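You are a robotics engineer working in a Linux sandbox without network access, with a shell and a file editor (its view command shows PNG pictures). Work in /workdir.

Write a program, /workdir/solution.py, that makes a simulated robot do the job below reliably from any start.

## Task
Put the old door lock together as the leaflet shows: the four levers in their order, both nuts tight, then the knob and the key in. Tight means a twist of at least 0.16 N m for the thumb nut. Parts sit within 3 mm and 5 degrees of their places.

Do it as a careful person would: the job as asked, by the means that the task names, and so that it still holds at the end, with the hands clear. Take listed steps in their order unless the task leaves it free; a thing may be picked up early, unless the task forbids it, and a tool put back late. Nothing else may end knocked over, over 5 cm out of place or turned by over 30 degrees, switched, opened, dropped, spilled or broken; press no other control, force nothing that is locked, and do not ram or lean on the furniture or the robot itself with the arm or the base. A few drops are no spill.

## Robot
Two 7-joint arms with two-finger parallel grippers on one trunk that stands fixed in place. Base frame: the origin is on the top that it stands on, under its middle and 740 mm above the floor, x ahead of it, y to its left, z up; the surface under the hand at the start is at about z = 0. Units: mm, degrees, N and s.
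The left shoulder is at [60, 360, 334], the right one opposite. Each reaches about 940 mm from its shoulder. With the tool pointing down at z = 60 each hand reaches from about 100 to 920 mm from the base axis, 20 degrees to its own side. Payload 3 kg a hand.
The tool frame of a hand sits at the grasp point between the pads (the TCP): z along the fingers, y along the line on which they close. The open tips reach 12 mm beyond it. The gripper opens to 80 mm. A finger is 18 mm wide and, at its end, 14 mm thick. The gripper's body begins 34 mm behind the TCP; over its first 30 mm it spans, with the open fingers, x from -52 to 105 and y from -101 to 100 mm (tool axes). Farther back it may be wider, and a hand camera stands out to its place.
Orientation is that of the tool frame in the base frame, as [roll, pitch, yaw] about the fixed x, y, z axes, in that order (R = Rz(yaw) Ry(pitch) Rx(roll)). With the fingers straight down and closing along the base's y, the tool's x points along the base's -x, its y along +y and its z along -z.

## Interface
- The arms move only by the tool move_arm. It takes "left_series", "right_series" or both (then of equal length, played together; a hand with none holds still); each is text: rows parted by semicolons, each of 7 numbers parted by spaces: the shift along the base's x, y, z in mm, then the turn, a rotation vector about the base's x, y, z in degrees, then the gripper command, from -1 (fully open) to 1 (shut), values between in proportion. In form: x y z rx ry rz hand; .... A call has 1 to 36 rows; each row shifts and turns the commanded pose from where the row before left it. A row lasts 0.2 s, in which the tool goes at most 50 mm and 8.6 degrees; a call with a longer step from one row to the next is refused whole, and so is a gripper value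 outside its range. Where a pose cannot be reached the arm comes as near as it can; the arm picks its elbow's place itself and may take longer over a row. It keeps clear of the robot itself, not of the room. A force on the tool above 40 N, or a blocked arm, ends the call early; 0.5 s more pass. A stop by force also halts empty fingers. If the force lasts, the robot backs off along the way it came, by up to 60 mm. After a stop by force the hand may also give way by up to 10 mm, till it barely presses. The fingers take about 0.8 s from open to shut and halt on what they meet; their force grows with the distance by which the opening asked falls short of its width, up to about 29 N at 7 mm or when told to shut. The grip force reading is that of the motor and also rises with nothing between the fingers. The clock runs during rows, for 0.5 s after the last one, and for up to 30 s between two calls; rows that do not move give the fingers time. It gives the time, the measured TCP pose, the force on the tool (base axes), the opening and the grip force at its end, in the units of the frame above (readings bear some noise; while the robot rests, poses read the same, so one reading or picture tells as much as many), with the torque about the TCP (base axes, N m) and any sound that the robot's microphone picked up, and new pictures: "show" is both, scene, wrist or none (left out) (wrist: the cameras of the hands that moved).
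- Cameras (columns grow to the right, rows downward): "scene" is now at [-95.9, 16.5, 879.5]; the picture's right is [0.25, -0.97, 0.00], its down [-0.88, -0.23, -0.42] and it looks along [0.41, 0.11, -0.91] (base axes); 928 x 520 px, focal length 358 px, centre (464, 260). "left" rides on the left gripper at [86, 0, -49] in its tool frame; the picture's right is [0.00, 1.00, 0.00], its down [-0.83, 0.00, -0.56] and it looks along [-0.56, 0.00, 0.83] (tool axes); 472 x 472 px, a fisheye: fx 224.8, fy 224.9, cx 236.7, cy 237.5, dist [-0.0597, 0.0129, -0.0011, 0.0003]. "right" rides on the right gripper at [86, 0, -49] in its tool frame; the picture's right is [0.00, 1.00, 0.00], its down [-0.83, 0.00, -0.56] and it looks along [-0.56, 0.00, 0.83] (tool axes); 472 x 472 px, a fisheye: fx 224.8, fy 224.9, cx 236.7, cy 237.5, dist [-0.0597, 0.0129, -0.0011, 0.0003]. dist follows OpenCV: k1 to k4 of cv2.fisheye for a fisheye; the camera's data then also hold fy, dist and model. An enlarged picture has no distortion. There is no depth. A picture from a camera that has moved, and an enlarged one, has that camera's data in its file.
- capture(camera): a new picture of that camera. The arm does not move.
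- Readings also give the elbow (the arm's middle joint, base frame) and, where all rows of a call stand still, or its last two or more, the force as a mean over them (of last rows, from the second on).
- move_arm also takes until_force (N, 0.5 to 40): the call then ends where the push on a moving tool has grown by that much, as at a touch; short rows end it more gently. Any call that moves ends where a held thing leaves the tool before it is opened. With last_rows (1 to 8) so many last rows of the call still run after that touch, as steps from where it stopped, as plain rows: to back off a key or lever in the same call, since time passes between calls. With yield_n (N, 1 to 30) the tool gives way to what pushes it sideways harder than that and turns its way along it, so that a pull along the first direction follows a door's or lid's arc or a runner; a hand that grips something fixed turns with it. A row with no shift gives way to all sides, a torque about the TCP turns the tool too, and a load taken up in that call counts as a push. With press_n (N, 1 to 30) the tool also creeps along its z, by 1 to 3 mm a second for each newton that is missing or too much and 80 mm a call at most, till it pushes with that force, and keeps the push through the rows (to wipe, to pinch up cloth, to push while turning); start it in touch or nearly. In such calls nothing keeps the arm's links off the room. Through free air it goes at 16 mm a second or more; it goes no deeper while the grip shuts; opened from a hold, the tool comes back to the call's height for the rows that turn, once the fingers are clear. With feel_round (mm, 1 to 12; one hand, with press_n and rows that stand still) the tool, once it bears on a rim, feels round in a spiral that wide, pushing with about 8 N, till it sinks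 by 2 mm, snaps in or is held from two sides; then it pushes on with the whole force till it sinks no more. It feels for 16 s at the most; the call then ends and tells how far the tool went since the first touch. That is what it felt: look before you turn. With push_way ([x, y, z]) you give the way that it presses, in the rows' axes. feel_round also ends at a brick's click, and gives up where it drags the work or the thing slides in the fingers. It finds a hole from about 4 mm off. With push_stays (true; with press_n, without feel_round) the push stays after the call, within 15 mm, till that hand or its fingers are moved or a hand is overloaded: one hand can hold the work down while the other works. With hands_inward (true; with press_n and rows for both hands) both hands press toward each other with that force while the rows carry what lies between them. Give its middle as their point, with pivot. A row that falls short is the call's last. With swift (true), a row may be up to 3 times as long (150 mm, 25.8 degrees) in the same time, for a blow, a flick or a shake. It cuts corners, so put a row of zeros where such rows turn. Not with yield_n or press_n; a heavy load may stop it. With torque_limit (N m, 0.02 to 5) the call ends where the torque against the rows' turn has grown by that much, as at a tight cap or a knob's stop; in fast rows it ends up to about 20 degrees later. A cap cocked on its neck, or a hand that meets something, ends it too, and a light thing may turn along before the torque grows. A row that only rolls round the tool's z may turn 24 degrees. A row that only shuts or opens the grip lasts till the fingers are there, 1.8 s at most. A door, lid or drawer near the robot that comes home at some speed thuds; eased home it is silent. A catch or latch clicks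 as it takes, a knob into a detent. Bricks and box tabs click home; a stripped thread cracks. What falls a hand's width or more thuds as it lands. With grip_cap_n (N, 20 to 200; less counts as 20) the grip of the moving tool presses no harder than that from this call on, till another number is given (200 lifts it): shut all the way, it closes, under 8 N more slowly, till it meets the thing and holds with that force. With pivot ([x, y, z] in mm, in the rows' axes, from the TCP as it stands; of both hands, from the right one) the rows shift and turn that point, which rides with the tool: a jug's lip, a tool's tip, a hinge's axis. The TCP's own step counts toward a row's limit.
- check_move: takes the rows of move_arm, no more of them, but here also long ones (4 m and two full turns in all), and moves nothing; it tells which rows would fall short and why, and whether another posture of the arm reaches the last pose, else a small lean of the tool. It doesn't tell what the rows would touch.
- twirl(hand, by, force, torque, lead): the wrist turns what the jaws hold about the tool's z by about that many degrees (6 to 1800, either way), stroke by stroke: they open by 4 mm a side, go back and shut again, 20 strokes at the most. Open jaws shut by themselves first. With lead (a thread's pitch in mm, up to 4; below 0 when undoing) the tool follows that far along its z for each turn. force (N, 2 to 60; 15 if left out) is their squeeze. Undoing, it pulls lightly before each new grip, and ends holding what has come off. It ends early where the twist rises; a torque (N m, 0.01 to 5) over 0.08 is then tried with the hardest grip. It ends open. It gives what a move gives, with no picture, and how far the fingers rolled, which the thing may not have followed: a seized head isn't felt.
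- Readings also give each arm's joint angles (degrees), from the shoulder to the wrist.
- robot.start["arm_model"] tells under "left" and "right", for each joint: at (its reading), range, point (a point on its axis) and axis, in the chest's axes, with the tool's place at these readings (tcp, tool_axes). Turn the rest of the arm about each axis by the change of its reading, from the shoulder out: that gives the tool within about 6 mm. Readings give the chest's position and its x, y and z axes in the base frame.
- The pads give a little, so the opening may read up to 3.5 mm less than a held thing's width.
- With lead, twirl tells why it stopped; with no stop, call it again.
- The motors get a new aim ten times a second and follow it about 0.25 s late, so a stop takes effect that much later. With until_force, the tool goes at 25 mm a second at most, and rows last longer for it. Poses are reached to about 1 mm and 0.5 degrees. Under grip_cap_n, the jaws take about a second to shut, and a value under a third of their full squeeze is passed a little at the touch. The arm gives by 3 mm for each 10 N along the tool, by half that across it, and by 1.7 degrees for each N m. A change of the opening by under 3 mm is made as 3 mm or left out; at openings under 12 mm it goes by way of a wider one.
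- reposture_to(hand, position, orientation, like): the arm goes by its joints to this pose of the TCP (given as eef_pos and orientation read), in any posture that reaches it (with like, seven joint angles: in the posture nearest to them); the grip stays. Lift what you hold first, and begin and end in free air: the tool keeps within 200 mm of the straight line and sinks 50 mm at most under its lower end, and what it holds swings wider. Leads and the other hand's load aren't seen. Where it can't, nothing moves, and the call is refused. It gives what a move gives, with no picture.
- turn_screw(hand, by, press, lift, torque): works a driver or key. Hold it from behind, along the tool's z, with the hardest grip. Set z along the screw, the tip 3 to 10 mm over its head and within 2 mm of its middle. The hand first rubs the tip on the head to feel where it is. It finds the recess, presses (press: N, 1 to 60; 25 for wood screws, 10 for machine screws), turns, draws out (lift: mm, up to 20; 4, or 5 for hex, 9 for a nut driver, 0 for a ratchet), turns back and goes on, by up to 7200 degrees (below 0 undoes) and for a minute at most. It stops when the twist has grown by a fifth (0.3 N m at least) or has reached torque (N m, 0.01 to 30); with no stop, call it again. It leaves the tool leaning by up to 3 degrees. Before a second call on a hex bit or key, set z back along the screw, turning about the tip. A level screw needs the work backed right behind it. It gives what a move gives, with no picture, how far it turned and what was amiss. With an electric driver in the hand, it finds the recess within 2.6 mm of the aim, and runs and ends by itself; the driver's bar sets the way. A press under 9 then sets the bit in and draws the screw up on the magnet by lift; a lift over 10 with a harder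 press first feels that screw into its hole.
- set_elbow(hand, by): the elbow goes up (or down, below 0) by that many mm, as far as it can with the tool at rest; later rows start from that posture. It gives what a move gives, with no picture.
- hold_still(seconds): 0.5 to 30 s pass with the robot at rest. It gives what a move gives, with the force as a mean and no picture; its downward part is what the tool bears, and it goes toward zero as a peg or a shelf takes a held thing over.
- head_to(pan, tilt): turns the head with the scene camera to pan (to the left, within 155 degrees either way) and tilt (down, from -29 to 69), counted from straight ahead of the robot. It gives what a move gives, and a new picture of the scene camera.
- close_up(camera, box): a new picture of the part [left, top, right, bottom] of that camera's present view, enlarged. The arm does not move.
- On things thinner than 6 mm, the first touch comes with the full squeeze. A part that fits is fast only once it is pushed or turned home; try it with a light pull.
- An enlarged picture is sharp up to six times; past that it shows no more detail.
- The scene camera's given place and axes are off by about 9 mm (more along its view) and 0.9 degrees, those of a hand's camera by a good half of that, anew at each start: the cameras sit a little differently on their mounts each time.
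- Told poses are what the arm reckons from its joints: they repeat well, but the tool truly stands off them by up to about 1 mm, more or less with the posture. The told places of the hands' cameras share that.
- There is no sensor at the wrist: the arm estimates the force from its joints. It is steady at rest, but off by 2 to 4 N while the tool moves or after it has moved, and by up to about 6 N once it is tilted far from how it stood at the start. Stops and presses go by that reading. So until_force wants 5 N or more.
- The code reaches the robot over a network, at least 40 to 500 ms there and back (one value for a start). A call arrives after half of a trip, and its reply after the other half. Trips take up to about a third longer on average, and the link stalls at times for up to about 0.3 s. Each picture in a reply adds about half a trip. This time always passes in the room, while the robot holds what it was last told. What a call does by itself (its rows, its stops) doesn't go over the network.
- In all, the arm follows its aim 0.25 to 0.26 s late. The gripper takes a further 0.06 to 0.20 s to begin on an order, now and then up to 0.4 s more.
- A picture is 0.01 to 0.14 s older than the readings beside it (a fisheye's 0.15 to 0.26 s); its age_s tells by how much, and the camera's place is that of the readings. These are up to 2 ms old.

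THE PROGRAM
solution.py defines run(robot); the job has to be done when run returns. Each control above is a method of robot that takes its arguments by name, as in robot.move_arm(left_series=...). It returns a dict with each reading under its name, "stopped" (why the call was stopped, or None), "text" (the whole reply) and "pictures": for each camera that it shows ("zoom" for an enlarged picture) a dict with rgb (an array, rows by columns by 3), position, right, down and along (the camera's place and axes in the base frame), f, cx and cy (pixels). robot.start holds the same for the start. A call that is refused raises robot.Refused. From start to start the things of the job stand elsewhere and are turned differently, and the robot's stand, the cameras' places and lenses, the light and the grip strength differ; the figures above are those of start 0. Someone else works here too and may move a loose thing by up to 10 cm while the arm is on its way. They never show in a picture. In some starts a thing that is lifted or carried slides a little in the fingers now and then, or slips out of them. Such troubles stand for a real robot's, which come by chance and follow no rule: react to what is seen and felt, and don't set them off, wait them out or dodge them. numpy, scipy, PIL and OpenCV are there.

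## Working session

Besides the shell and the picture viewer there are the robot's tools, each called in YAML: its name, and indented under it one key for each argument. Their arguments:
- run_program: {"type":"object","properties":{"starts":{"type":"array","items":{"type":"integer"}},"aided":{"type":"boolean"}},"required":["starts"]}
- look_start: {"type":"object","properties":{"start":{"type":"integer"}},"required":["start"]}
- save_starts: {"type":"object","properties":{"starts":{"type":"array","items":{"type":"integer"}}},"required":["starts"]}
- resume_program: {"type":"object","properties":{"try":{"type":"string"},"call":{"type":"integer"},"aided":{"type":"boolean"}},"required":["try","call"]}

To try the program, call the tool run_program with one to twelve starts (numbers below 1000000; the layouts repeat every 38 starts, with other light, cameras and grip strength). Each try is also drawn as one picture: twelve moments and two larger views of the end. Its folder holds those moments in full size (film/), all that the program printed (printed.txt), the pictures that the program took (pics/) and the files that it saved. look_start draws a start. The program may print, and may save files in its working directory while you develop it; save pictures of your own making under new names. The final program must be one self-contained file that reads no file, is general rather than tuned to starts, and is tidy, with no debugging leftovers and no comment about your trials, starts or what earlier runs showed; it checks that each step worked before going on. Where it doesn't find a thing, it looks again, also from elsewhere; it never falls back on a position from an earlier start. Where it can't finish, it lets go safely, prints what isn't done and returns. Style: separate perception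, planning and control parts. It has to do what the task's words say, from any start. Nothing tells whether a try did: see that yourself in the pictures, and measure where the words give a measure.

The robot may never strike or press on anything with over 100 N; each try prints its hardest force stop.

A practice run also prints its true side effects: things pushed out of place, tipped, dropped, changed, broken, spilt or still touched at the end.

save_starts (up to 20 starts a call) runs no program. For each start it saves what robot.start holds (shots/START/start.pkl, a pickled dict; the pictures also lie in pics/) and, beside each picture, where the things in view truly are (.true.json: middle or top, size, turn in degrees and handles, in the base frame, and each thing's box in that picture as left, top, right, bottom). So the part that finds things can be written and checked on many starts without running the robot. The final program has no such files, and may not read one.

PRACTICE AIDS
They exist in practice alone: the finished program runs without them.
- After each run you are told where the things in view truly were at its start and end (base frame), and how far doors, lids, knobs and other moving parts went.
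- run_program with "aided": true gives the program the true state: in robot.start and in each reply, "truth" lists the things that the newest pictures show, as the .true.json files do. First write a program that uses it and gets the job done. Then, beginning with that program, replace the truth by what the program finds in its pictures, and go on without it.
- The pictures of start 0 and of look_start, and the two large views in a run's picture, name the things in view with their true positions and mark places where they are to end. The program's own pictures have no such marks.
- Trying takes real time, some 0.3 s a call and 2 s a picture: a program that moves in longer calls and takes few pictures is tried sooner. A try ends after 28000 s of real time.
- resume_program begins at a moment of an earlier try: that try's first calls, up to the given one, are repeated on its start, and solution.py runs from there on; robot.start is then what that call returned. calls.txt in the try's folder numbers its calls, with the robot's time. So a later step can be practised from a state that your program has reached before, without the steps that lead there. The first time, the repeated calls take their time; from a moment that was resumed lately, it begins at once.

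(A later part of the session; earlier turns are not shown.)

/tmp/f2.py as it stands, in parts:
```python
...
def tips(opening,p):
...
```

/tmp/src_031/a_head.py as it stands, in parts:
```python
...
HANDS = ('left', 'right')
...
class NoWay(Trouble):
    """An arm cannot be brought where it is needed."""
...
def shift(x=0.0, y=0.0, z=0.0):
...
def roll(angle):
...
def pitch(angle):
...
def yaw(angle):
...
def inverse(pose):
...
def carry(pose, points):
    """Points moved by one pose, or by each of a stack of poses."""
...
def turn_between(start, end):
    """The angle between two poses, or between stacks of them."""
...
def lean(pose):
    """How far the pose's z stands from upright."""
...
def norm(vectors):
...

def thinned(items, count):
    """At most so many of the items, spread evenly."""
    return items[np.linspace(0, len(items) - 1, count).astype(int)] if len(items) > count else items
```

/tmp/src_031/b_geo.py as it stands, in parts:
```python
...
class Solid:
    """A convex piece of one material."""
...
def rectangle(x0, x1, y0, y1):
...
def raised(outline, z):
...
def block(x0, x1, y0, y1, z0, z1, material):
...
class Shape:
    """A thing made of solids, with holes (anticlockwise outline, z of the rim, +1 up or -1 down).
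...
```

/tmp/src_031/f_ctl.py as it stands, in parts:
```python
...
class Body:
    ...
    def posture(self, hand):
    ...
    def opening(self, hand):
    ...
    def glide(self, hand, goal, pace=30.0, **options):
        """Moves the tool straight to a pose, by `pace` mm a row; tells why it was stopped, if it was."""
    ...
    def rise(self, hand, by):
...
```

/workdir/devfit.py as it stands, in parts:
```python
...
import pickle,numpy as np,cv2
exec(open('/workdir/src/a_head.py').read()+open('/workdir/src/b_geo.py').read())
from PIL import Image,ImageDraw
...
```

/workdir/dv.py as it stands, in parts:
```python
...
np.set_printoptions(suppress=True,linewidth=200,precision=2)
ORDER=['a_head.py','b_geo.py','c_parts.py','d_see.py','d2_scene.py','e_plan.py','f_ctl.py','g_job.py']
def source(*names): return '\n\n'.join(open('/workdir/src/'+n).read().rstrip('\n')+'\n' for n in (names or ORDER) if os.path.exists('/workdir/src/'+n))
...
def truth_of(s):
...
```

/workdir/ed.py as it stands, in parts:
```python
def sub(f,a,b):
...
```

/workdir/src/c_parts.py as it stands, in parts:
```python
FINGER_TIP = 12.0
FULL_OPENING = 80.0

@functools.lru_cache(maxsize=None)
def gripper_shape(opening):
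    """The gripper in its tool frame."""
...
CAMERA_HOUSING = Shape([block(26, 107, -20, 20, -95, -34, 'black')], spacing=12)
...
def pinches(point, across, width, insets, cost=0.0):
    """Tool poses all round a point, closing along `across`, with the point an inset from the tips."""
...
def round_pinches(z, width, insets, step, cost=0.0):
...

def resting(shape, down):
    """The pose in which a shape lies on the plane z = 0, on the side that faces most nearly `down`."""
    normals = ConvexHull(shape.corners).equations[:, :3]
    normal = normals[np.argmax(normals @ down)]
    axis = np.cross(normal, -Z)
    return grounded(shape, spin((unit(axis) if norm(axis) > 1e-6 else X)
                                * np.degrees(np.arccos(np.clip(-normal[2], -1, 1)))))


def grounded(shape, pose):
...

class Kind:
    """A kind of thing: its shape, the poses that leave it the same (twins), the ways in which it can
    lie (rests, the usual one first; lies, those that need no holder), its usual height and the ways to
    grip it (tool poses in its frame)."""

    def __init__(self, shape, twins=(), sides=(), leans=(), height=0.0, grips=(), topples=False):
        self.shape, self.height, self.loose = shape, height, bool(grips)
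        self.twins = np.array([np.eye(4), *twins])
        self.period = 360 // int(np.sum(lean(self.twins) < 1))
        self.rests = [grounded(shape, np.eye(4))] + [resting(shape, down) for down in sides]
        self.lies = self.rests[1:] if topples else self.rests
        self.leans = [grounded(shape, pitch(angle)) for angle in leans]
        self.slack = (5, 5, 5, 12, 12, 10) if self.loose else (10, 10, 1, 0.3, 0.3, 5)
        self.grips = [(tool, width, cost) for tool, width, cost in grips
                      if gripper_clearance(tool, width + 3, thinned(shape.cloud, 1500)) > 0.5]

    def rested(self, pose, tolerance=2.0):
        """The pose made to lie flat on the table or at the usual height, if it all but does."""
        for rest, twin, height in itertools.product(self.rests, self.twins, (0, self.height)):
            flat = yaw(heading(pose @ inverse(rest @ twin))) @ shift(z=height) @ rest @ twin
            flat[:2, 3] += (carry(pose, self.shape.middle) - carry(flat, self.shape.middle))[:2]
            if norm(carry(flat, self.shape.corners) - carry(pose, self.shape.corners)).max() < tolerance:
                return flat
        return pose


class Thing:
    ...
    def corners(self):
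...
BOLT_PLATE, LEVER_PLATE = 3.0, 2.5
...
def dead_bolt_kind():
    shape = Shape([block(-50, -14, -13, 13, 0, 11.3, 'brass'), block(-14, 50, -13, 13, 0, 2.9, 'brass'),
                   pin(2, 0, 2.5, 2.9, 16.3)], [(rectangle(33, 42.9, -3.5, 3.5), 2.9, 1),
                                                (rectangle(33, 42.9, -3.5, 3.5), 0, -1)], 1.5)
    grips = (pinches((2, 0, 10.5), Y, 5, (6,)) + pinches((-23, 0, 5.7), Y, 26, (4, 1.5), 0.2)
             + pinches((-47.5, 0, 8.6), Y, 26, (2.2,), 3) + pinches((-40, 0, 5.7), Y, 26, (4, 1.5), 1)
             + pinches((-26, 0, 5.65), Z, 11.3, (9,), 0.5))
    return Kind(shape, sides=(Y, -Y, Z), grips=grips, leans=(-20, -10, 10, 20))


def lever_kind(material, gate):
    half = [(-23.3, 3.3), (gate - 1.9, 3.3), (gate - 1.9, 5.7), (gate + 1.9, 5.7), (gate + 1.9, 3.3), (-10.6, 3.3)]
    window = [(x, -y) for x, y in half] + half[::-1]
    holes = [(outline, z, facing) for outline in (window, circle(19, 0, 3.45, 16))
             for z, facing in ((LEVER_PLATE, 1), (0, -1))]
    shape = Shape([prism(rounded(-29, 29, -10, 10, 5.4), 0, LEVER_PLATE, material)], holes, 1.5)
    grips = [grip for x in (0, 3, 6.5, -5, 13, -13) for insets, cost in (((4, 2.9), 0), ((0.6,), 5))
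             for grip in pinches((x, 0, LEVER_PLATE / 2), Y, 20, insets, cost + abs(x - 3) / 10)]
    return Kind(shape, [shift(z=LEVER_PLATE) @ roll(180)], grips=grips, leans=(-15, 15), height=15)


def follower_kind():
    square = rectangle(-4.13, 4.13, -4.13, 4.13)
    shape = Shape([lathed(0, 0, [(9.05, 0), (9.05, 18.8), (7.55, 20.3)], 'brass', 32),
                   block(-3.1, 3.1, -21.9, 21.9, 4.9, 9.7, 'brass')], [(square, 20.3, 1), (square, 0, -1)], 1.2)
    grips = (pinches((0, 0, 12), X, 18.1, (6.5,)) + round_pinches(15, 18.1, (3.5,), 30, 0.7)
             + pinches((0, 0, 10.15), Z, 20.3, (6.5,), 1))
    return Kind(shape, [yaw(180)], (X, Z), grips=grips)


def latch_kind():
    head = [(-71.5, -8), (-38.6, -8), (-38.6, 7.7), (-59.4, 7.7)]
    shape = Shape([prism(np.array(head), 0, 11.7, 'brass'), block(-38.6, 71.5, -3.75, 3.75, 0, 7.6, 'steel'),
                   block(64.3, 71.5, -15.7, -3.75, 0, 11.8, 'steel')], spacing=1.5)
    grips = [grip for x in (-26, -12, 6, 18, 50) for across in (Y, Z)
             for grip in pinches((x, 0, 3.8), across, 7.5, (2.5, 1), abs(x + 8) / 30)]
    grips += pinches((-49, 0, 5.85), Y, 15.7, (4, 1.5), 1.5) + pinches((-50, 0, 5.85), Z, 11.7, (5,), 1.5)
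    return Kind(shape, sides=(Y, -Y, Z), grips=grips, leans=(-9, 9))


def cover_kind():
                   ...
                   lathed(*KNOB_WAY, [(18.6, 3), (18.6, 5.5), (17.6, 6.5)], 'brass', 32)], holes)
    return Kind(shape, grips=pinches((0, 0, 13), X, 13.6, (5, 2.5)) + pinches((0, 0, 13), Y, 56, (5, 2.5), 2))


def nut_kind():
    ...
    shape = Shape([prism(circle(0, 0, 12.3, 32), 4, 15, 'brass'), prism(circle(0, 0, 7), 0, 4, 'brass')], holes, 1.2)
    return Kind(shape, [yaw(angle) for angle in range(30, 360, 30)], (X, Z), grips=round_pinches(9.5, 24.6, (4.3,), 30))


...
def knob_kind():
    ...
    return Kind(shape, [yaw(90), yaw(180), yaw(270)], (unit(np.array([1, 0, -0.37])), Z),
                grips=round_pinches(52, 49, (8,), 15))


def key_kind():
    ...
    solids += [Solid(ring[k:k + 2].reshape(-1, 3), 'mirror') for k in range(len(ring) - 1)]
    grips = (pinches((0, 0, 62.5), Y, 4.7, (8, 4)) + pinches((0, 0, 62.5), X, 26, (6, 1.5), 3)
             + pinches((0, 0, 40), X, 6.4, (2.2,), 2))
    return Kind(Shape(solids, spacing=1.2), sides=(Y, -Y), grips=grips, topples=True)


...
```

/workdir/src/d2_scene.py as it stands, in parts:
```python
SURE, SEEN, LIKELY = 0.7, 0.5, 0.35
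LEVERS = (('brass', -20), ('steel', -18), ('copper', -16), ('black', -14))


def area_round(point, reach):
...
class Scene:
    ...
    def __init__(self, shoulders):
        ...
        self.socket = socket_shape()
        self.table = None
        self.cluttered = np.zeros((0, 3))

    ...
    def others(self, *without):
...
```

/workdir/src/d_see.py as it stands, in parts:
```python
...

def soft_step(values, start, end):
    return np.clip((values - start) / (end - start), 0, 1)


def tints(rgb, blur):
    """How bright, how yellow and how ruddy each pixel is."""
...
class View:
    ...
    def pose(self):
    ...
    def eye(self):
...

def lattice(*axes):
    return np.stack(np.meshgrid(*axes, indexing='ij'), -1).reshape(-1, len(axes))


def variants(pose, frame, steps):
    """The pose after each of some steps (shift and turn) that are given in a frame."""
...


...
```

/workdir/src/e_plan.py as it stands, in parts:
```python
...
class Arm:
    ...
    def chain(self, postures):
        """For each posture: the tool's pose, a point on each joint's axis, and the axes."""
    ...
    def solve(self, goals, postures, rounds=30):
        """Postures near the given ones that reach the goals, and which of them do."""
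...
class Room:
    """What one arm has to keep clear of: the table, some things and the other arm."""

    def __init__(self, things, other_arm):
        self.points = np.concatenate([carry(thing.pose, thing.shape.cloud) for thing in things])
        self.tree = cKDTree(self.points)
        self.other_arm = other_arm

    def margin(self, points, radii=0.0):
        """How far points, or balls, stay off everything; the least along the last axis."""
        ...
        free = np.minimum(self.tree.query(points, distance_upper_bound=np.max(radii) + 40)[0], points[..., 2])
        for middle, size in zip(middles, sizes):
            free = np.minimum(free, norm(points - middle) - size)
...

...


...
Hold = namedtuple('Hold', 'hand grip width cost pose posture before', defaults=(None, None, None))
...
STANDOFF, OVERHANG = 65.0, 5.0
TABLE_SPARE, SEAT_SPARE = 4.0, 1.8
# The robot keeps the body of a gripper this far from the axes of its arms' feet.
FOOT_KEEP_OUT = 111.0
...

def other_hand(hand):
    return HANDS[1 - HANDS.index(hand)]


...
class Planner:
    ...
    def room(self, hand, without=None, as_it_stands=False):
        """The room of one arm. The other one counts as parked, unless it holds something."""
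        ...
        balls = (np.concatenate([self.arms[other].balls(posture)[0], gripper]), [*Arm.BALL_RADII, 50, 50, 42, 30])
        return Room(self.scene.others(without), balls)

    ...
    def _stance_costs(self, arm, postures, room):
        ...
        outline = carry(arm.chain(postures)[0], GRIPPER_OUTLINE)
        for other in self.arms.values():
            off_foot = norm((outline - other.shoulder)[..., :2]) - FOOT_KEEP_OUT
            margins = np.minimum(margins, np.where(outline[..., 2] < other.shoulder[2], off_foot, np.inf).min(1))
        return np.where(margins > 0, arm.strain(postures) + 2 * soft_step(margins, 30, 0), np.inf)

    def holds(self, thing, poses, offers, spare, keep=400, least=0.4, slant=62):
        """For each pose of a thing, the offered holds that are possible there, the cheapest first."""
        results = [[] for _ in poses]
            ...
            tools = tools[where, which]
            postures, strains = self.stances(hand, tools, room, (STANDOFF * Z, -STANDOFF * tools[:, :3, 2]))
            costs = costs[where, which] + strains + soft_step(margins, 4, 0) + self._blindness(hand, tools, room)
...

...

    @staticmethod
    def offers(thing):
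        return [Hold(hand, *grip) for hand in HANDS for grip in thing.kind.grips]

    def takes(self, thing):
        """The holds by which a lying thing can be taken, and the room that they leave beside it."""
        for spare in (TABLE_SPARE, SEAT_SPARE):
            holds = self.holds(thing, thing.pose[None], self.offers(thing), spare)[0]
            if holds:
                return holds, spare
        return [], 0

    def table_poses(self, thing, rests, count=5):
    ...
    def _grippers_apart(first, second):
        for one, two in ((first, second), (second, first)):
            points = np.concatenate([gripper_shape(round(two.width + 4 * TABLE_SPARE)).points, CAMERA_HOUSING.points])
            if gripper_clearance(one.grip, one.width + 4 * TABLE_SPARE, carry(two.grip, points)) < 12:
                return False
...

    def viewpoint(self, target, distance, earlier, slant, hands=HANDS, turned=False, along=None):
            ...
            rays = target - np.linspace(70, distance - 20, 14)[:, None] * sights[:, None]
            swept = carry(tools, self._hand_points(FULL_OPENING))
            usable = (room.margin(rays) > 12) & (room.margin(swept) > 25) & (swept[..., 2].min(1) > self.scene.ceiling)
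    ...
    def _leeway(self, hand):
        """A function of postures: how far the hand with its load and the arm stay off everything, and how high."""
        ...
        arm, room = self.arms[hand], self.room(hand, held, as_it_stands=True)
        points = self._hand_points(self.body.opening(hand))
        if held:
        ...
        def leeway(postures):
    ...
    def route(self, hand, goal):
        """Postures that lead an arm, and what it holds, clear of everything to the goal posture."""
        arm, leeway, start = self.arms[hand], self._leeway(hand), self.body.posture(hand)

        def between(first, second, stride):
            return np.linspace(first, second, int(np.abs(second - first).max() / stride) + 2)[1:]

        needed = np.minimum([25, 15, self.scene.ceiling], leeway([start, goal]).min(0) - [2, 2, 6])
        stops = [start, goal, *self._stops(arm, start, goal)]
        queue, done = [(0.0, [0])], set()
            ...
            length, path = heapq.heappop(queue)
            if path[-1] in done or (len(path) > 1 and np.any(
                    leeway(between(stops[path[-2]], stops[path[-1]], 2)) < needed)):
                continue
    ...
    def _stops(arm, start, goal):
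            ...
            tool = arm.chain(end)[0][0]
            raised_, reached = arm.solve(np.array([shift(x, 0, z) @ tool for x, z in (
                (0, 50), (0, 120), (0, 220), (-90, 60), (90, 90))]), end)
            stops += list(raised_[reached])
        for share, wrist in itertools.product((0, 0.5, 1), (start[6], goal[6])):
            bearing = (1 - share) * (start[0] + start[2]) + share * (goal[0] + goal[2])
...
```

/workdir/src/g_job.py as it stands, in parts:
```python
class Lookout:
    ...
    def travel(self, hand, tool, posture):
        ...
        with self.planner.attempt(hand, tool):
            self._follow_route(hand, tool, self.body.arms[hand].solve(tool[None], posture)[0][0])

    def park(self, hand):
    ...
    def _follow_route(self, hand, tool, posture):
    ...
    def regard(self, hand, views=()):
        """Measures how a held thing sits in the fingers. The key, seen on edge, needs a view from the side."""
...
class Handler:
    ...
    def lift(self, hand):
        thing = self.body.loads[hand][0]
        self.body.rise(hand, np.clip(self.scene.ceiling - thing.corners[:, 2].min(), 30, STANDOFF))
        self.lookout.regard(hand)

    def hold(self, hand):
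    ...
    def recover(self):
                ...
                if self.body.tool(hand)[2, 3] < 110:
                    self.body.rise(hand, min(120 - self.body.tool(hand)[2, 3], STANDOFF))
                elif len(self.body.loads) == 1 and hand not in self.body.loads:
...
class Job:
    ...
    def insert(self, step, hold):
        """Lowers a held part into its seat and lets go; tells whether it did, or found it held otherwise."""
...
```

View /tmp/a.png

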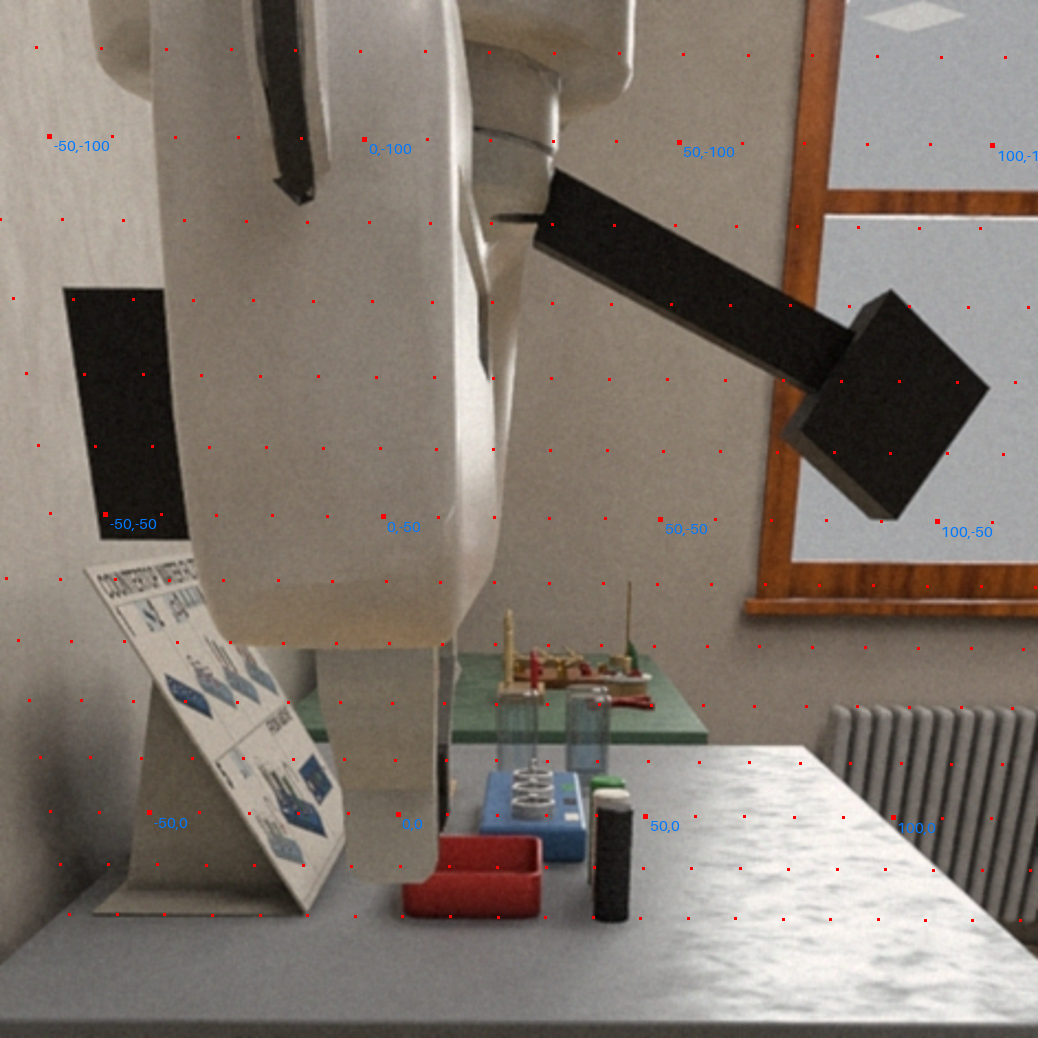

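```bash
cd /workdir; cat > /tmp/e5.py <<'EOF'
from ed import sub
import re
s=open('src/c_parts.py').read()
a=s.index('@functools.lru_cache(maxsize=None)\ndef gripper_shape'); b=s.index('def resting(')
s=s[:a]+'''def across_gripper(profile, half_width, count=2):
    """Points on a piece of the gripper whose outline, seen along the line of closing, is a profile of (x, z)."""
    return np.array([(x, y, z) for x, z in profile for y in np.linspace(-half_width, half_width, count)])


BODY_PROFILE = [(side * x, z) for side in (1, -1) for x, z in ((22, -34), (27, -46), (31, -100))]
BUMP_PROFILE = (-52, -46), (-52, -81), (-26, -46), (-26, -81)
CAMERA_PROFILE = (92, -50), (107, -69), (87, -83), (28, -97), (26, -86), (74, -62)
GRIPPER_BULK = np.concatenate([across_gripper(BODY_PROFILE, 101, 9), across_gripper(BUMP_PROFILE, 18, 3),
                               across_gripper(CAMERA_PROFILE, 21, 3)])
SHUT_PADS = Shape([block(-7.6, 10.2, -9.3, 9.3, -6.5, 8.4, 'black')], spacing=0.8)


@functools.lru_cache(maxsize=None)
def gripper_shape(opening):
    """The gripper in its tool frame, without its camera."""
    solids = [Solid(across_gripper(BODY_PROFILE, 101), 'white'), Solid(across_gripper(BUMP_PROFILE, 18), 'black')]
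    for side in (1, -1):
        inner, outer, root = side * (opening / 2 + np.array([0.3, 15, 27]))
        solids.append(block(-9.3, 9.3, inner, outer, -6.5, FINGER_TIP, 'black'))
        solids.append(Solid(np.concatenate([raised(rectangle(-9.3, 9.3, inner, outer), -6.5),
                                            raised(rectangle(-11, 11, inner, root), -24),
                                            raised(rectangle(-11, 11, inner, root), -34)]), 'white'))
    return Shape(solids, spacing=12)


def gripper_points(opening):
    """Points all over the gripper and its camera."""
    return np.concatenate([thinned(gripper_shape(round(opening)).points, 130), GRIPPER_BULK])


def gripper_clearance(tools, openings, points, stroke=0.0):
    """How near the gripper comes to the points at each tool pose, on its straight way there,
    and while each finger closes by a stroke."""
    x, y, z = np.moveaxis(carry(inverse(tools), points).astype(np.float32), -1, 0)
    beside = np.abs(y) - np.asarray(openings, np.float32)[..., None] / 2
    flare = np.clip(-6.5 - z, 0, 18)
    fingers = np.maximum.reduce([np.abs(x) - 9.3 - 0.1 * flare, -beside - stroke,
                                 beside - 14.7 - 0.65 * flare, z - FINGER_TIP])
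    body = np.maximum.reduce([np.abs(x) - 24 + np.clip(z + 34, -70, 0) / 10, np.abs(y) - 101, z + 34])
    bump = np.maximum.reduce([np.abs(x + 26) - 26, np.abs(y) - 18, z + 46])
    camera = np.maximum.reduce([np.abs(x - 66) - 41, np.abs(y) - 21, z + 50,
                                0.785 * x + 0.62 * z - 41.2, 0.872 * z - 0.489 * x + 88.6])
    return np.minimum(fingers, np.minimum.reduce([body, bump, camera]) - 3).min(-1, initial=50)


def gripper_height(tools, openings):
    """How high the gripper's lowest point is, at each tool pose."""
    up = tools[..., 2, :3]
    fingers = up[..., 2] * FINGER_TIP - 9 * np.abs(up[..., 0]) - np.abs(up[..., 1]) * (openings / 2 + 14.7)
    return tools[..., 2, 3] + np.minimum(fingers, (up @ GRIPPER_BULK.T).min(-1) - 3)


# A place where a thing can be gripped: the pads close along `across` on a point, which lies an inset from
# their tips. It may slide by up to a vector; a round one can be gripped from every `turn` degrees.
Site = namedtuple('Site', 'point across width insets cost slide turn', defaults=(0.0, (0, 0, 0), 180))


def pinch(site, turn, tilt, aside, inset):
    """The tool pose on a site, turned round it, tilted about the line of closing, and off the pads' middle."""
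    along = -Z if abs(site.across[2]) < 0.5 else Y
    frame = shift(*site.point)
    frame[:3, :3] = np.column_stack([np.cross(site.across, along), site.across, along])
    return frame @ yaw(turn) @ pitch(tilt) @ shift(aside, 0, inset - FINGER_TIP)


def plain_pinches(site):
    """Grips (tool pose, width, cost) in even steps all round a site."""
    for turn, tilt in itertools.product(range(0, 360, site.turn), range(0, 360, 15)):
        for rank, inset in enumerate(site.insets):
            aside = 6 * np.clip(((tilt + 45) % 90 - 45) / 25, -1, 1) * (inset < 3)
            yield pinch(site, turn, tilt, aside, inset), site.width, site.cost + rank / 2 + abs(aside) / 12


def odd_pinches(site, count):
    """Grips between those steps and nearer to the rim of the pads, for things in tight places."""
    for turn, tilt, aside, inset, slide in np.random.default_rng(0).random((count, 5)):
        turn = 360 * turn if site.turn < 180 else 180 * round(turn)
        aside, inset = 13 * aside - 6.5, min(*site.insets, 2) + inset * (max(site.insets) + 1)
        by = (2 * slide - 1) * np.array(site.slide)
        yield (shift(*by) @ pinch(site, turn, 360 * tilt, aside, inset), site.width,
               site.cost + norm(by) / 20 + 2 * soft_step(min(9 - abs(aside), inset), 5, 1))


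'''+s[b:]
a=s.index('class Kind:'); b=s.index('    def rested(')
s=s[:a]+'''class Kind:
    """A kind of thing: its shape, the poses that leave it the same (twins), the ways in which it can
    lie (rests, the usual one first; lies, those that need no holder), its usual height and its sites."""

    def __init__(self, shape, twins=(), sides=(), leans=(), height=0.0, sites=(), topples=False):
        self.shape, self.height, self.sites, self.loose = shape, height, sites, bool(sites)
        self.twins = np.array([np.eye(4), *twins])
        self.period = 360 // int(np.sum(lean(self.twins) < 1))
        self.rests = [grounded(shape, np.eye(4))] + [resting(shape, down) for down in sides]
        self.lies = self.rests[1:] if topples else self.rests
        self.leans = [grounded(shape, pitch(angle)) for angle in leans]
        self.slack = (5, 5, 5, 12, 12, 10) if self.loose else (10, 10, 1, 0.3, 0.3, 5)

    @functools.cached_property
    def grips(self):
        return self._fitting(grip for site in self.sites for grip in plain_pinches(site))

    @functools.cached_property
    def odd_grips(self):
        return self._fitting(grip for site in self.sites for grip in odd_pinches(site, 9000 // len(self.sites)))

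    def _fitting(self, grips):
        points = thinned(self.shape.cloud, 1500)
        return [(tool, width, cost) for tool, width, cost in grips if gripper_clearance(tool, width + 3, points) > 0.5]

'''+s[b:]
open('src/c_parts.py','w').write(s)
sub('c_parts.py','''    grips = (pinches((2, 0, 10.5), Y, 5, (6,)) + pinches((-23, 0, 5.7), Y, 26, (4, 1.5), 0.2)
             + pinches((-47.5, 0, 8.6), Y, 26, (2.2,), 3) + pinches((-40, 0, 5.7), Y, 26, (4, 1.5), 1)
             + pinches((-26, 0, 5.65), Z, 11.3, (9,), 0.5))
    return Kind(shape, sides=(Y, -Y, Z), grips=grips,''','''    sites = [Site((2, 0, 10.5), Y, 5, (6,)), Site((2, 0, 11), Y, 5, (5,), 2, turn=45),
             Site((-23, 0, 5.7), Y, 26, (4, 1.5), 0.2, (6, 0, 2)), Site((-40, 0, 5.7), Y, 26, (4, 1.5), 1, (7, 0, -2)),
             Site((-47.5, 0, 8.6), Y, 26, (2.2,), 3), Site((-32, 0, 7), X, 36, (4,), 2, (0, 9, 0)),
             Site((-26, 0, 5.65), Z, 11.3, (9,), 0.5, (9, 0, 0))]
    return Kind(shape, sides=(Y, -Y, Z), sites=sites,''')
sub('c_parts.py','''    grips = [grip for x in (0, 3, 6.5, -5, 13, -13) for insets, cost in (((4, 2.9), 0), ((0.6,), 5))
             for grip in pinches((x, 0, LEVER_PLATE / 2), Y, 20, insets, cost + abs(x - 3) / 10)]
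    return Kind(shape, [shift(z=LEVER_PLATE) @ roll(180)], grips=grips,''','''    sites = [Site((x, 0, LEVER_PLATE / 2), Y, 20, insets, cost + abs(x - 3) / 10, (abs(x) / 1.5, 0, 0))
             for x in (0, 3, 6.5, -5, 13, -13) for insets, cost in (((4, 2.9), 0), ((0.6,), 5))]
    sites.append(Site((0, 0, LEVER_PLATE / 2), X, 58, (2.9, 0.6), 6))
    return Kind(shape, [shift(z=LEVER_PLATE) @ roll(180)], sites=sites,''')
sub('c_parts.py','''    grips = (pinches((0, 0, 12), X, 18.1, (6.5,)) + round_pinches(15, 18.1, (3.5,), 30, 0.7)
             + pinches((0, 0, 10.15), Z, 20.3, (6.5,), 1))
    return Kind(shape, [yaw(180)], (X, Z), grips=grips)''','''    sites = [Site((0, 0, 12), X, 18.1, (6.5,), 0, (0, 0, 4)), Site((0, 0, 15), X, 18.1, (3.5,), 0.7, turn=30),
             Site((0, 0, 10.15), Z, 20.3, (6.5,), 1)]
    return Kind(shape, [yaw(180)], (X, Z), sites=sites)''')
sub('c_parts.py','''    grips = [grip for x in (-26, -12, 6, 18, 50) for across in (Y, Z)
             for grip in pinches((x, 0, 3.8), across, 7.5, (2.5, 1), abs(x + 8) / 30)]
    grips += pinches((-49, 0, 5.85), Y, 15.7, (4, 1.5), 1.5) + pinches((-50, 0, 5.85), Z, 11.7, (5,), 1.5)
    return Kind(shape, sides=(Y, -Y, Z), grips=grips,''','''    sites = [Site((x, 0, 3.8), across, 7.5, (2.5, 1), abs(x + 8) / 30, (9, 0, 0))
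             for x in (-26, -12, 6, 18, 34, 50) for across in (Y, Z)]
    sites += [Site((-49, 0, 5.85), Y, 15.7, (4, 1.5), 1.5, (7, 0, 0)), Site((-50, 0, 5.85), Z, 11.7, (5,), 1.5),
              Site((67.9, -11, 7), X, 7.2, (4,), 4)]
    return Kind(shape, sides=(Y, -Y, Z), sites=sites,''')
sub('c_parts.py','''    return Kind(shape, grips=pinches((0, 0, 13), X, 13.6, (5, 2.5)) + pinches((0, 0, 13), Y, 56, (5, 2.5), 2))''',
'''    return Kind(shape, sites=[Site((0, 0, 13), X, 13.6, (5, 2.5), 0, (0, 22, 0)), Site((0, 0, 13), Y, 56, (5, 2.5), 2)])''')
sub('c_parts.py','''(X, Z), grips=round_pinches(9.5, 24.6, (4.3,), 30))''','''(X, Z),
                sites=[Site((0, 0, 9.5), X, 24.6, (4.3,), 0, (0, 0, 2.5), 30)])''')
sub('c_parts.py','''grips=round_pinches(52, 49, (8,), 15))''','''sites=[Site((0, 0, 52), X, 49, (8,), turn=15)])''')
sub('c_parts.py','''    grips = (pinches((0, 0, 62.5), Y, 4.7, (8, 4)) + pinches((0, 0, 62.5), X, 26, (6, 1.5), 3)
             + pinches((0, 0, 40), X, 6.4, (2.2,), 2))
    return Kind(Shape(solids, spacing=1.2), sides=(Y, -Y), grips=grips,''','''    sites = [Site((0, 0, 62.5), Y, 4.7, (8, 4)), Site((0, 0, 62.5), X, 26, (6, 1.5), 3),
             Site((0, 0, 40), X, 6.4, (2.2,), 2)]
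    return Kind(Shape(solids, spacing=1.2), sides=(Y, -Y), sites=sites,''')
# soft_step moves to the helpers
sub('d_see.py','''def soft_step(values, start, end):
    return np.clip((values - start) / (end - start), 0, 1)


''','')
sub('a_head.py','''def thinned(''','''def soft_step(values, start, end):
    return np.clip((values - start) / (end - start), 0, 1)


def thinned(''')
# room
sub('e_plan.py','''    """What one arm has to keep clear of: the table, some things and the other arm."""

    def __init__(self, things, other_arm):''','''    """What one arm has to keep clear of: the table and what surrounds it, some things and the other arm."""

    def __init__(self, table, things, other_arm):''')
sub('e_plan.py','''        self.other_arm = other_arm

''','''        self.table, self.other_arm = table, other_arm

    def bounds(self, points):
        """How far points stay off the wall behind the table, and off whatever may stand beside the table."""
        (_, wall, right, left), (x, y, z) = self.table, np.moveaxis(points, -1, 0)
        return np.minimum(wall - x, np.maximum(np.minimum(y - right, left - y) + 250, z - 300))

''')
sub('e_plan.py','''        for middle, size in zip(middles, sizes):''','''        free = np.minimum(free, self.bounds(points))
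        for middle, size in zip(middles, sizes):''')
sub('e_plan.py','return Room(self.scene.others(without), balls)','return Room(self.scene.table, self.scene.others(without), balls)')
s=open('src/e_plan.py').read()
a=s.index('# The robot keeps the body'); b=s.index('def other_hand')
s=s[:a]+'''# The robot keeps a gripper this far from the axes of its arms' feet, from this height up.
FOOT_KEEP_OUT, FOOT_LEVEL = 109.0, 22.0
GRIPPER_OUTLINE = np.concatenate([GRIPPER_BULK, across_gripper(lattice((-9, 9), (FINGER_TIP, -8)), 54, 5)])


'''+s[b:]
open('src/e_plan.py','w').write(s)
sub('e_plan.py','''        for other in self.arms.values():
            off_foot = norm((outline - other.shoulder)[..., :2]) - FOOT_KEEP_OUT
            margins = np.minimum(margins, np.where(outline[..., 2] < other.shoulder[2], off_foot, np.inf).min(1))
''','''        margins = np.minimum(margins, room.bounds(outline).min(1) - 10)
        for other in self.arms.values():
            beside = (outline[..., 2] > FOOT_LEVEL) & (outline[..., 2] < other.shoulder[2])
            off_foot = norm((outline - other.shoulder)[..., :2]) - FOOT_KEEP_OUT
            margins = np.minimum(margins, np.where(beside, off_foot, np.inf).min(1))
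''')
sub('e_plan.py','''least=0.4, slant=62):
        """For each pose of a thing, the offered holds that are possible there, the cheapest first."""''','''least=0.4, slant=62, lift=STANDOFF):
        """For each pose of a thing, the offered holds that are possible there and can lift it, the cheapest first."""''')
sub('e_plan.py','(STANDOFF * Z, -STANDOFF * tools[:, :3, 2]))','(lift * Z, -STANDOFF * tools[:, :3, 2]))')
sub('e_plan.py','''    def offers(thing):
        return [Hold(hand, *grip) for hand in HANDS for grip in thing.kind.grips]
''','''    def offers(thing, odd=False):
        return [Hold(hand, *grip) for hand in HANDS for grip in (thing.kind.odd_grips if odd else thing.kind.grips)]
''')
sub('e_plan.py','''        for spare in (TABLE_SPARE, SEAT_SPARE):
            holds = self.holds(thing, thing.pose[None], self.offers(thing), spare)[0]
            if holds:
                return holds, spare
        return [], 0
''','''        for odd, spare in itertools.product((False, True), (TABLE_SPARE, SEAT_SPARE)):
            holds = self.holds(thing, thing.pose[None], self.offers(thing, odd), spare, 4000,
                               lift=2 if odd else STANDOFF)[0]
            if holds:
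                return holds[:400], spare
        return [], 0

    def way_up(self, hand, height):
        """The shift that lifts a hand by a height: straight up if it can, or else back along its fingers."""
        tool, held = self.body.tool(hand), self.body.loads.get(hand, (None,))[0]
        ways = np.array([(1 - share) * height * Z - share * STANDOFF * tool[:3, 2] for share in (0, 0.5, 1)])
        tools = np.array([shift(*way) @ tool for way in ways])
        postures, reached = self.arms[hand].solve(tools, self.body.posture(hand))
        clear = reached & np.isfinite(self._stance_costs(self.arms[hand], postures, self.room(hand, held)))
        return ways[clear.argmax()]
''')
sub('e_plan.py','''            points = np.concatenate([gripper_shape(round(two.width + 4 * TABLE_SPARE)).points, CAMERA_HOUSING.points])
''','''            points = gripper_points(two.width + 4 * TABLE_SPARE)
''')
sub('e_plan.py','self._hand_points(FULL_OPENING)','gripper_points(FULL_OPENING)')
sub('e_plan.py','self._hand_points(self.body.opening(hand))','gripper_points(self.body.opening(hand))')
sub('e_plan.py','''    @staticmethod
    def _hand_points(opening):
        return np.concatenate([thinned(gripper_shape(round(opening)).points, 130), thinned(CAMERA_HOUSING.points, 24)])

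''','')
sub('e_plan.py','''        def between(first, second, stride):
            return np.linspace(first, second, int(np.abs(second - first).max() / stride) + 2)[1:]

        needed = np.minimum([25, 15, self.scene.ceiling], leeway([start, goal]).min(0) - [2, 2, 6])
        stops''','''        ends, at_ends = arm.chain([start, goal])[0], leeway([start, goal])
        if np.any(at_ends[1] < [2, -2, 0]):
            raise NoWay(f'the {hand} arm would not be clear of everything there')

        def is_clear(first, second):
            """Only near the two ends may the way be as tight as it is at them."""
            postures = np.linspace(first, second, int(np.abs(second - first).max() / 1.5) + 2)[1:]
            tools = arm.chain(postures)[0][:, None]
            away = norm(tools[..., :3, 3] - ends[:, :3, 3]) + turn_between(tools, ends)
            needed = (at_ends - [2, 2, 6] + away[..., None] * [0.08, 0.04, 0.15]).min(1)
            return np.all(leeway(postures) >= np.minimum(needed, [25, 15, self.scene.ceiling]))

        stops''')
sub('e_plan.py','''            if path[-1] in done or (len(path) > 1 and np.any(
                    leeway(between(stops[path[-2]], stops[path[-1]], 2)) < needed)):''','''            if path[-1] in done or (len(path) > 1 and not is_clear(stops[path[-2]], stops[path[-1]])):''')
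sub('e_plan.py','''            raised_, reached = arm.solve(np.array([shift(x, 0, z) @ tool for x, z in (
                (0, 50), (0, 120), (0, 220), (-90, 60), (90, 90))]), end)
            stops += list(raised_[reached])
''','''            ways = [50 * Z, 120 * Z, 220 * Z, (-90, 0, 60), (90, 0, 90), (0, 90, 70), (0, -90, 70), -90 * tool[:3, 2]]
            postures, reached = arm.solve(np.array([shift(*way) @ tool for way in ways]), end)
            stops += list(postures[reached])
''')
sub('e_plan.py','''        arm, leeway, start = self.arms[hand], self._leeway(hand), self.body.posture(hand)

''','''        arm, leeway, start = self.arms[hand], self._leeway(hand), self.body.posture(hand)
''')
sub('g_job.py','''            self._follow_route(hand, tool, self.body.arms[hand].solve(tool[None], posture)[0][0])
''','''            (posture,), (reached,) = self.body.arms[hand].solve(tool[None], posture)
            if not reached:
                raise NoWay(f'the {hand} arm does not reach there')
            self._follow_route(hand, tool, posture)
''')
sub('g_job.py','''        self.body.rise(hand, np.clip(self.scene.ceiling - thing.corners[:, 2].min(), 30, STANDOFF))
        self.lookout.regard(hand)
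''','''        self.draw_back(hand, np.clip(self.scene.ceiling - thing.corners[:, 2].min(), 30, STANDOFF))
        self.lookout.regard(hand)

    def draw_back(self, hand, height):
        self.body.glide(hand, shift(*self.planner.way_up(hand, height)) @ self.body.tool(hand), 15)
''')
sub('g_job.py','''                    self.body.rise(hand, min(120 - self.body.tool(hand)[2, 3], STANDOFF))''','''                    self.draw_back(hand, min(120 - self.body.tool(hand)[2, 3], STANDOFF))''')
sub('d2_scene.py','''        self.table = None
''','''        self.table = NEAR_SPACE
''')
sub('d2_scene.py','''SURE, SEEN, LIKELY = 0.7, 0.5, 0.35
''','''SURE, SEEN, LIKELY = 0.7, 0.5, 0.35
# Till the table is seen, the hands keep to this rectangle (x0, x1, y0, y1).
NEAR_SPACE = (-100, 670, -400, 400)
''')
EOF
python3 /tmp/e5.py; python3 - <<'EOF'
s=open('/workdir/src/d_see.py').read()
i=s.index('def lattice'); j=s.index('def variants')
lat=s[i:j]; open('/workdir/src/d_see.py','w').write(s[:i]+s[j:])
h=open('/workdir/src/a_head.py').read(); k=h.index('def thinned'); open('/workdir/src/a_head.py','w').write(h[:k]+lat+h[k:])
EOF
python3 build.py; python3 - <<'EOF'
import sys; sys.path.insert(0,'/workdir')
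from dv import *
d=[]
for s in range(38):
    T=dict(truth_of(s))
    if 'leaflet' in T and 'case' in T: d.append(T['case']['centre'][0]+430-T['leaflet']['centre'][0])
print(min(d),max(d),len(d))
EOF
export OPENBLAS_NUM_THREADS=1; (python3 t2.py 0 2 4 6 18 24 26 28 30 32 > /tmp/t2a.txt 2>&1 &); python3 t2.py 3 5 9 11 21 33 35 > /tmp/t2b.txt 2>&1; sleep 60; sort -n /tmp/t2a.txt /tmp/t2b.txt | cut -c1-300
```

```text
2360 lines
122.0 230.0 38
0 {} copper lever:seat9 | black lever:seat9 | follower:seat12 | latch:table4 13s
2 {'latch': (11, 10)} brass lever:seat8 | copper lever:seat12 | latch:table12 16s
3 {'dead bolt': (17, 8), 'latch': (8, 90)} copper lever:seat12 | cover:seat9 | second nut:table1 18s
4 {'dead bolt': (12, 12), 'latch': (5, 4)} cover:seat11 | second nut:NOGRIP[ 116. -257.] 12s
5 {'latch': (18, 0), 'knob': (-16, 70)} brass lever:seat19 | steel lever:seat19 | copper lever:seat14 | black lever:NOGRIP[253. 404.] | latch:table8 | first nut:table11 25s
6 {'dead bolt': (14, 15), 'latch': (6, 5)} brass lever:seat11 | copper lever:seat14 | black lever:seat14 | latch:table11 | first nut:table5 14s
9 {'dead bolt': (13, 15), 'latch': (8, 0)} copper lever:seat9 | second nut:NOGRIP[  41. -477.] | knob:seat9 | key:seat10 11s
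11 {'dead bolt': (15, 16)} copper lever:seat12 | second nut:seat9 | knob:seat8 13s
18 {'dead bolt': (18, 0), 'latch': (3, 29)} copper lever:seat16 | latch:table2 | second nut:table12 14s
21 {'latch': (18, 0)} brass lever:hand0 | black lever:seat9 16s
24 {'dead bolt': (18, 0)} dead bolt:seat11 | brass lever:seat10 | copper lever:seat13 | first nut:table7 12s
26 {'dead bolt': (3, 4)} copper lever:seat9 | cover:seat8 12s
28 {} copper lever:seat17 | latch:table4 | cover:seat11 | second nut:table2 21s
30 {'latch': (13, 24)} dead bolt:NOGRIP[254. 458.] | steel lever:seat11 | copper lever:seat10 13s
32 {} latch:table1 | cover:seat10 | second nut:table3 16s
33 {'latch': (8, 93)} black lever:NOGRIP[335. 233.] | latch:table3 | cover:seat9 16s
35 {'latch': (9, 165)} dead bolt:seat10 | steel lever:seat13 | copper lever:seat9 | black lever:seat11 | second nut:table6 17s
```

```bash
cd /workdir; ls; wc -l src/*; ls runs | tail -20
```

```text
build.py
c1.py
c2.py
c3.py
c4.py
c5.py
c6.py
c7.py
c8.py
devfit.py
devtail.py
dv.py
ed.py
exp.py
exp_measure.py
kin.py
lg.sh
m1.py
m2.py
m3.py
m4.py
m5.py
mont.py
off.py
pics
resume.py
rp.sh
runs
shots
show.py
solution.py
src
start0
sv.py
t1.py
t2.py
t3.py
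t4.py
tab.py
why.py
xlib.py
   118 src/a_head.py
   140 src/b_geo.py
   308 src/c_parts.py
   153 src/d2_scene.py
   480 src/d_see.py
   447 src/e_plan.py
   120 src/f_ctl.py
   524 src/g_job.py
  2290 total
020_start19
021_start19
022_start19
023_start19
024_start22
024_start23
024_start27
024_start36
025_start19
026_start27
027_start27
028_start27
029_start27
030_start27
031_start27
032_start27
033_start27
034_start27
035_start19
036_start19
```

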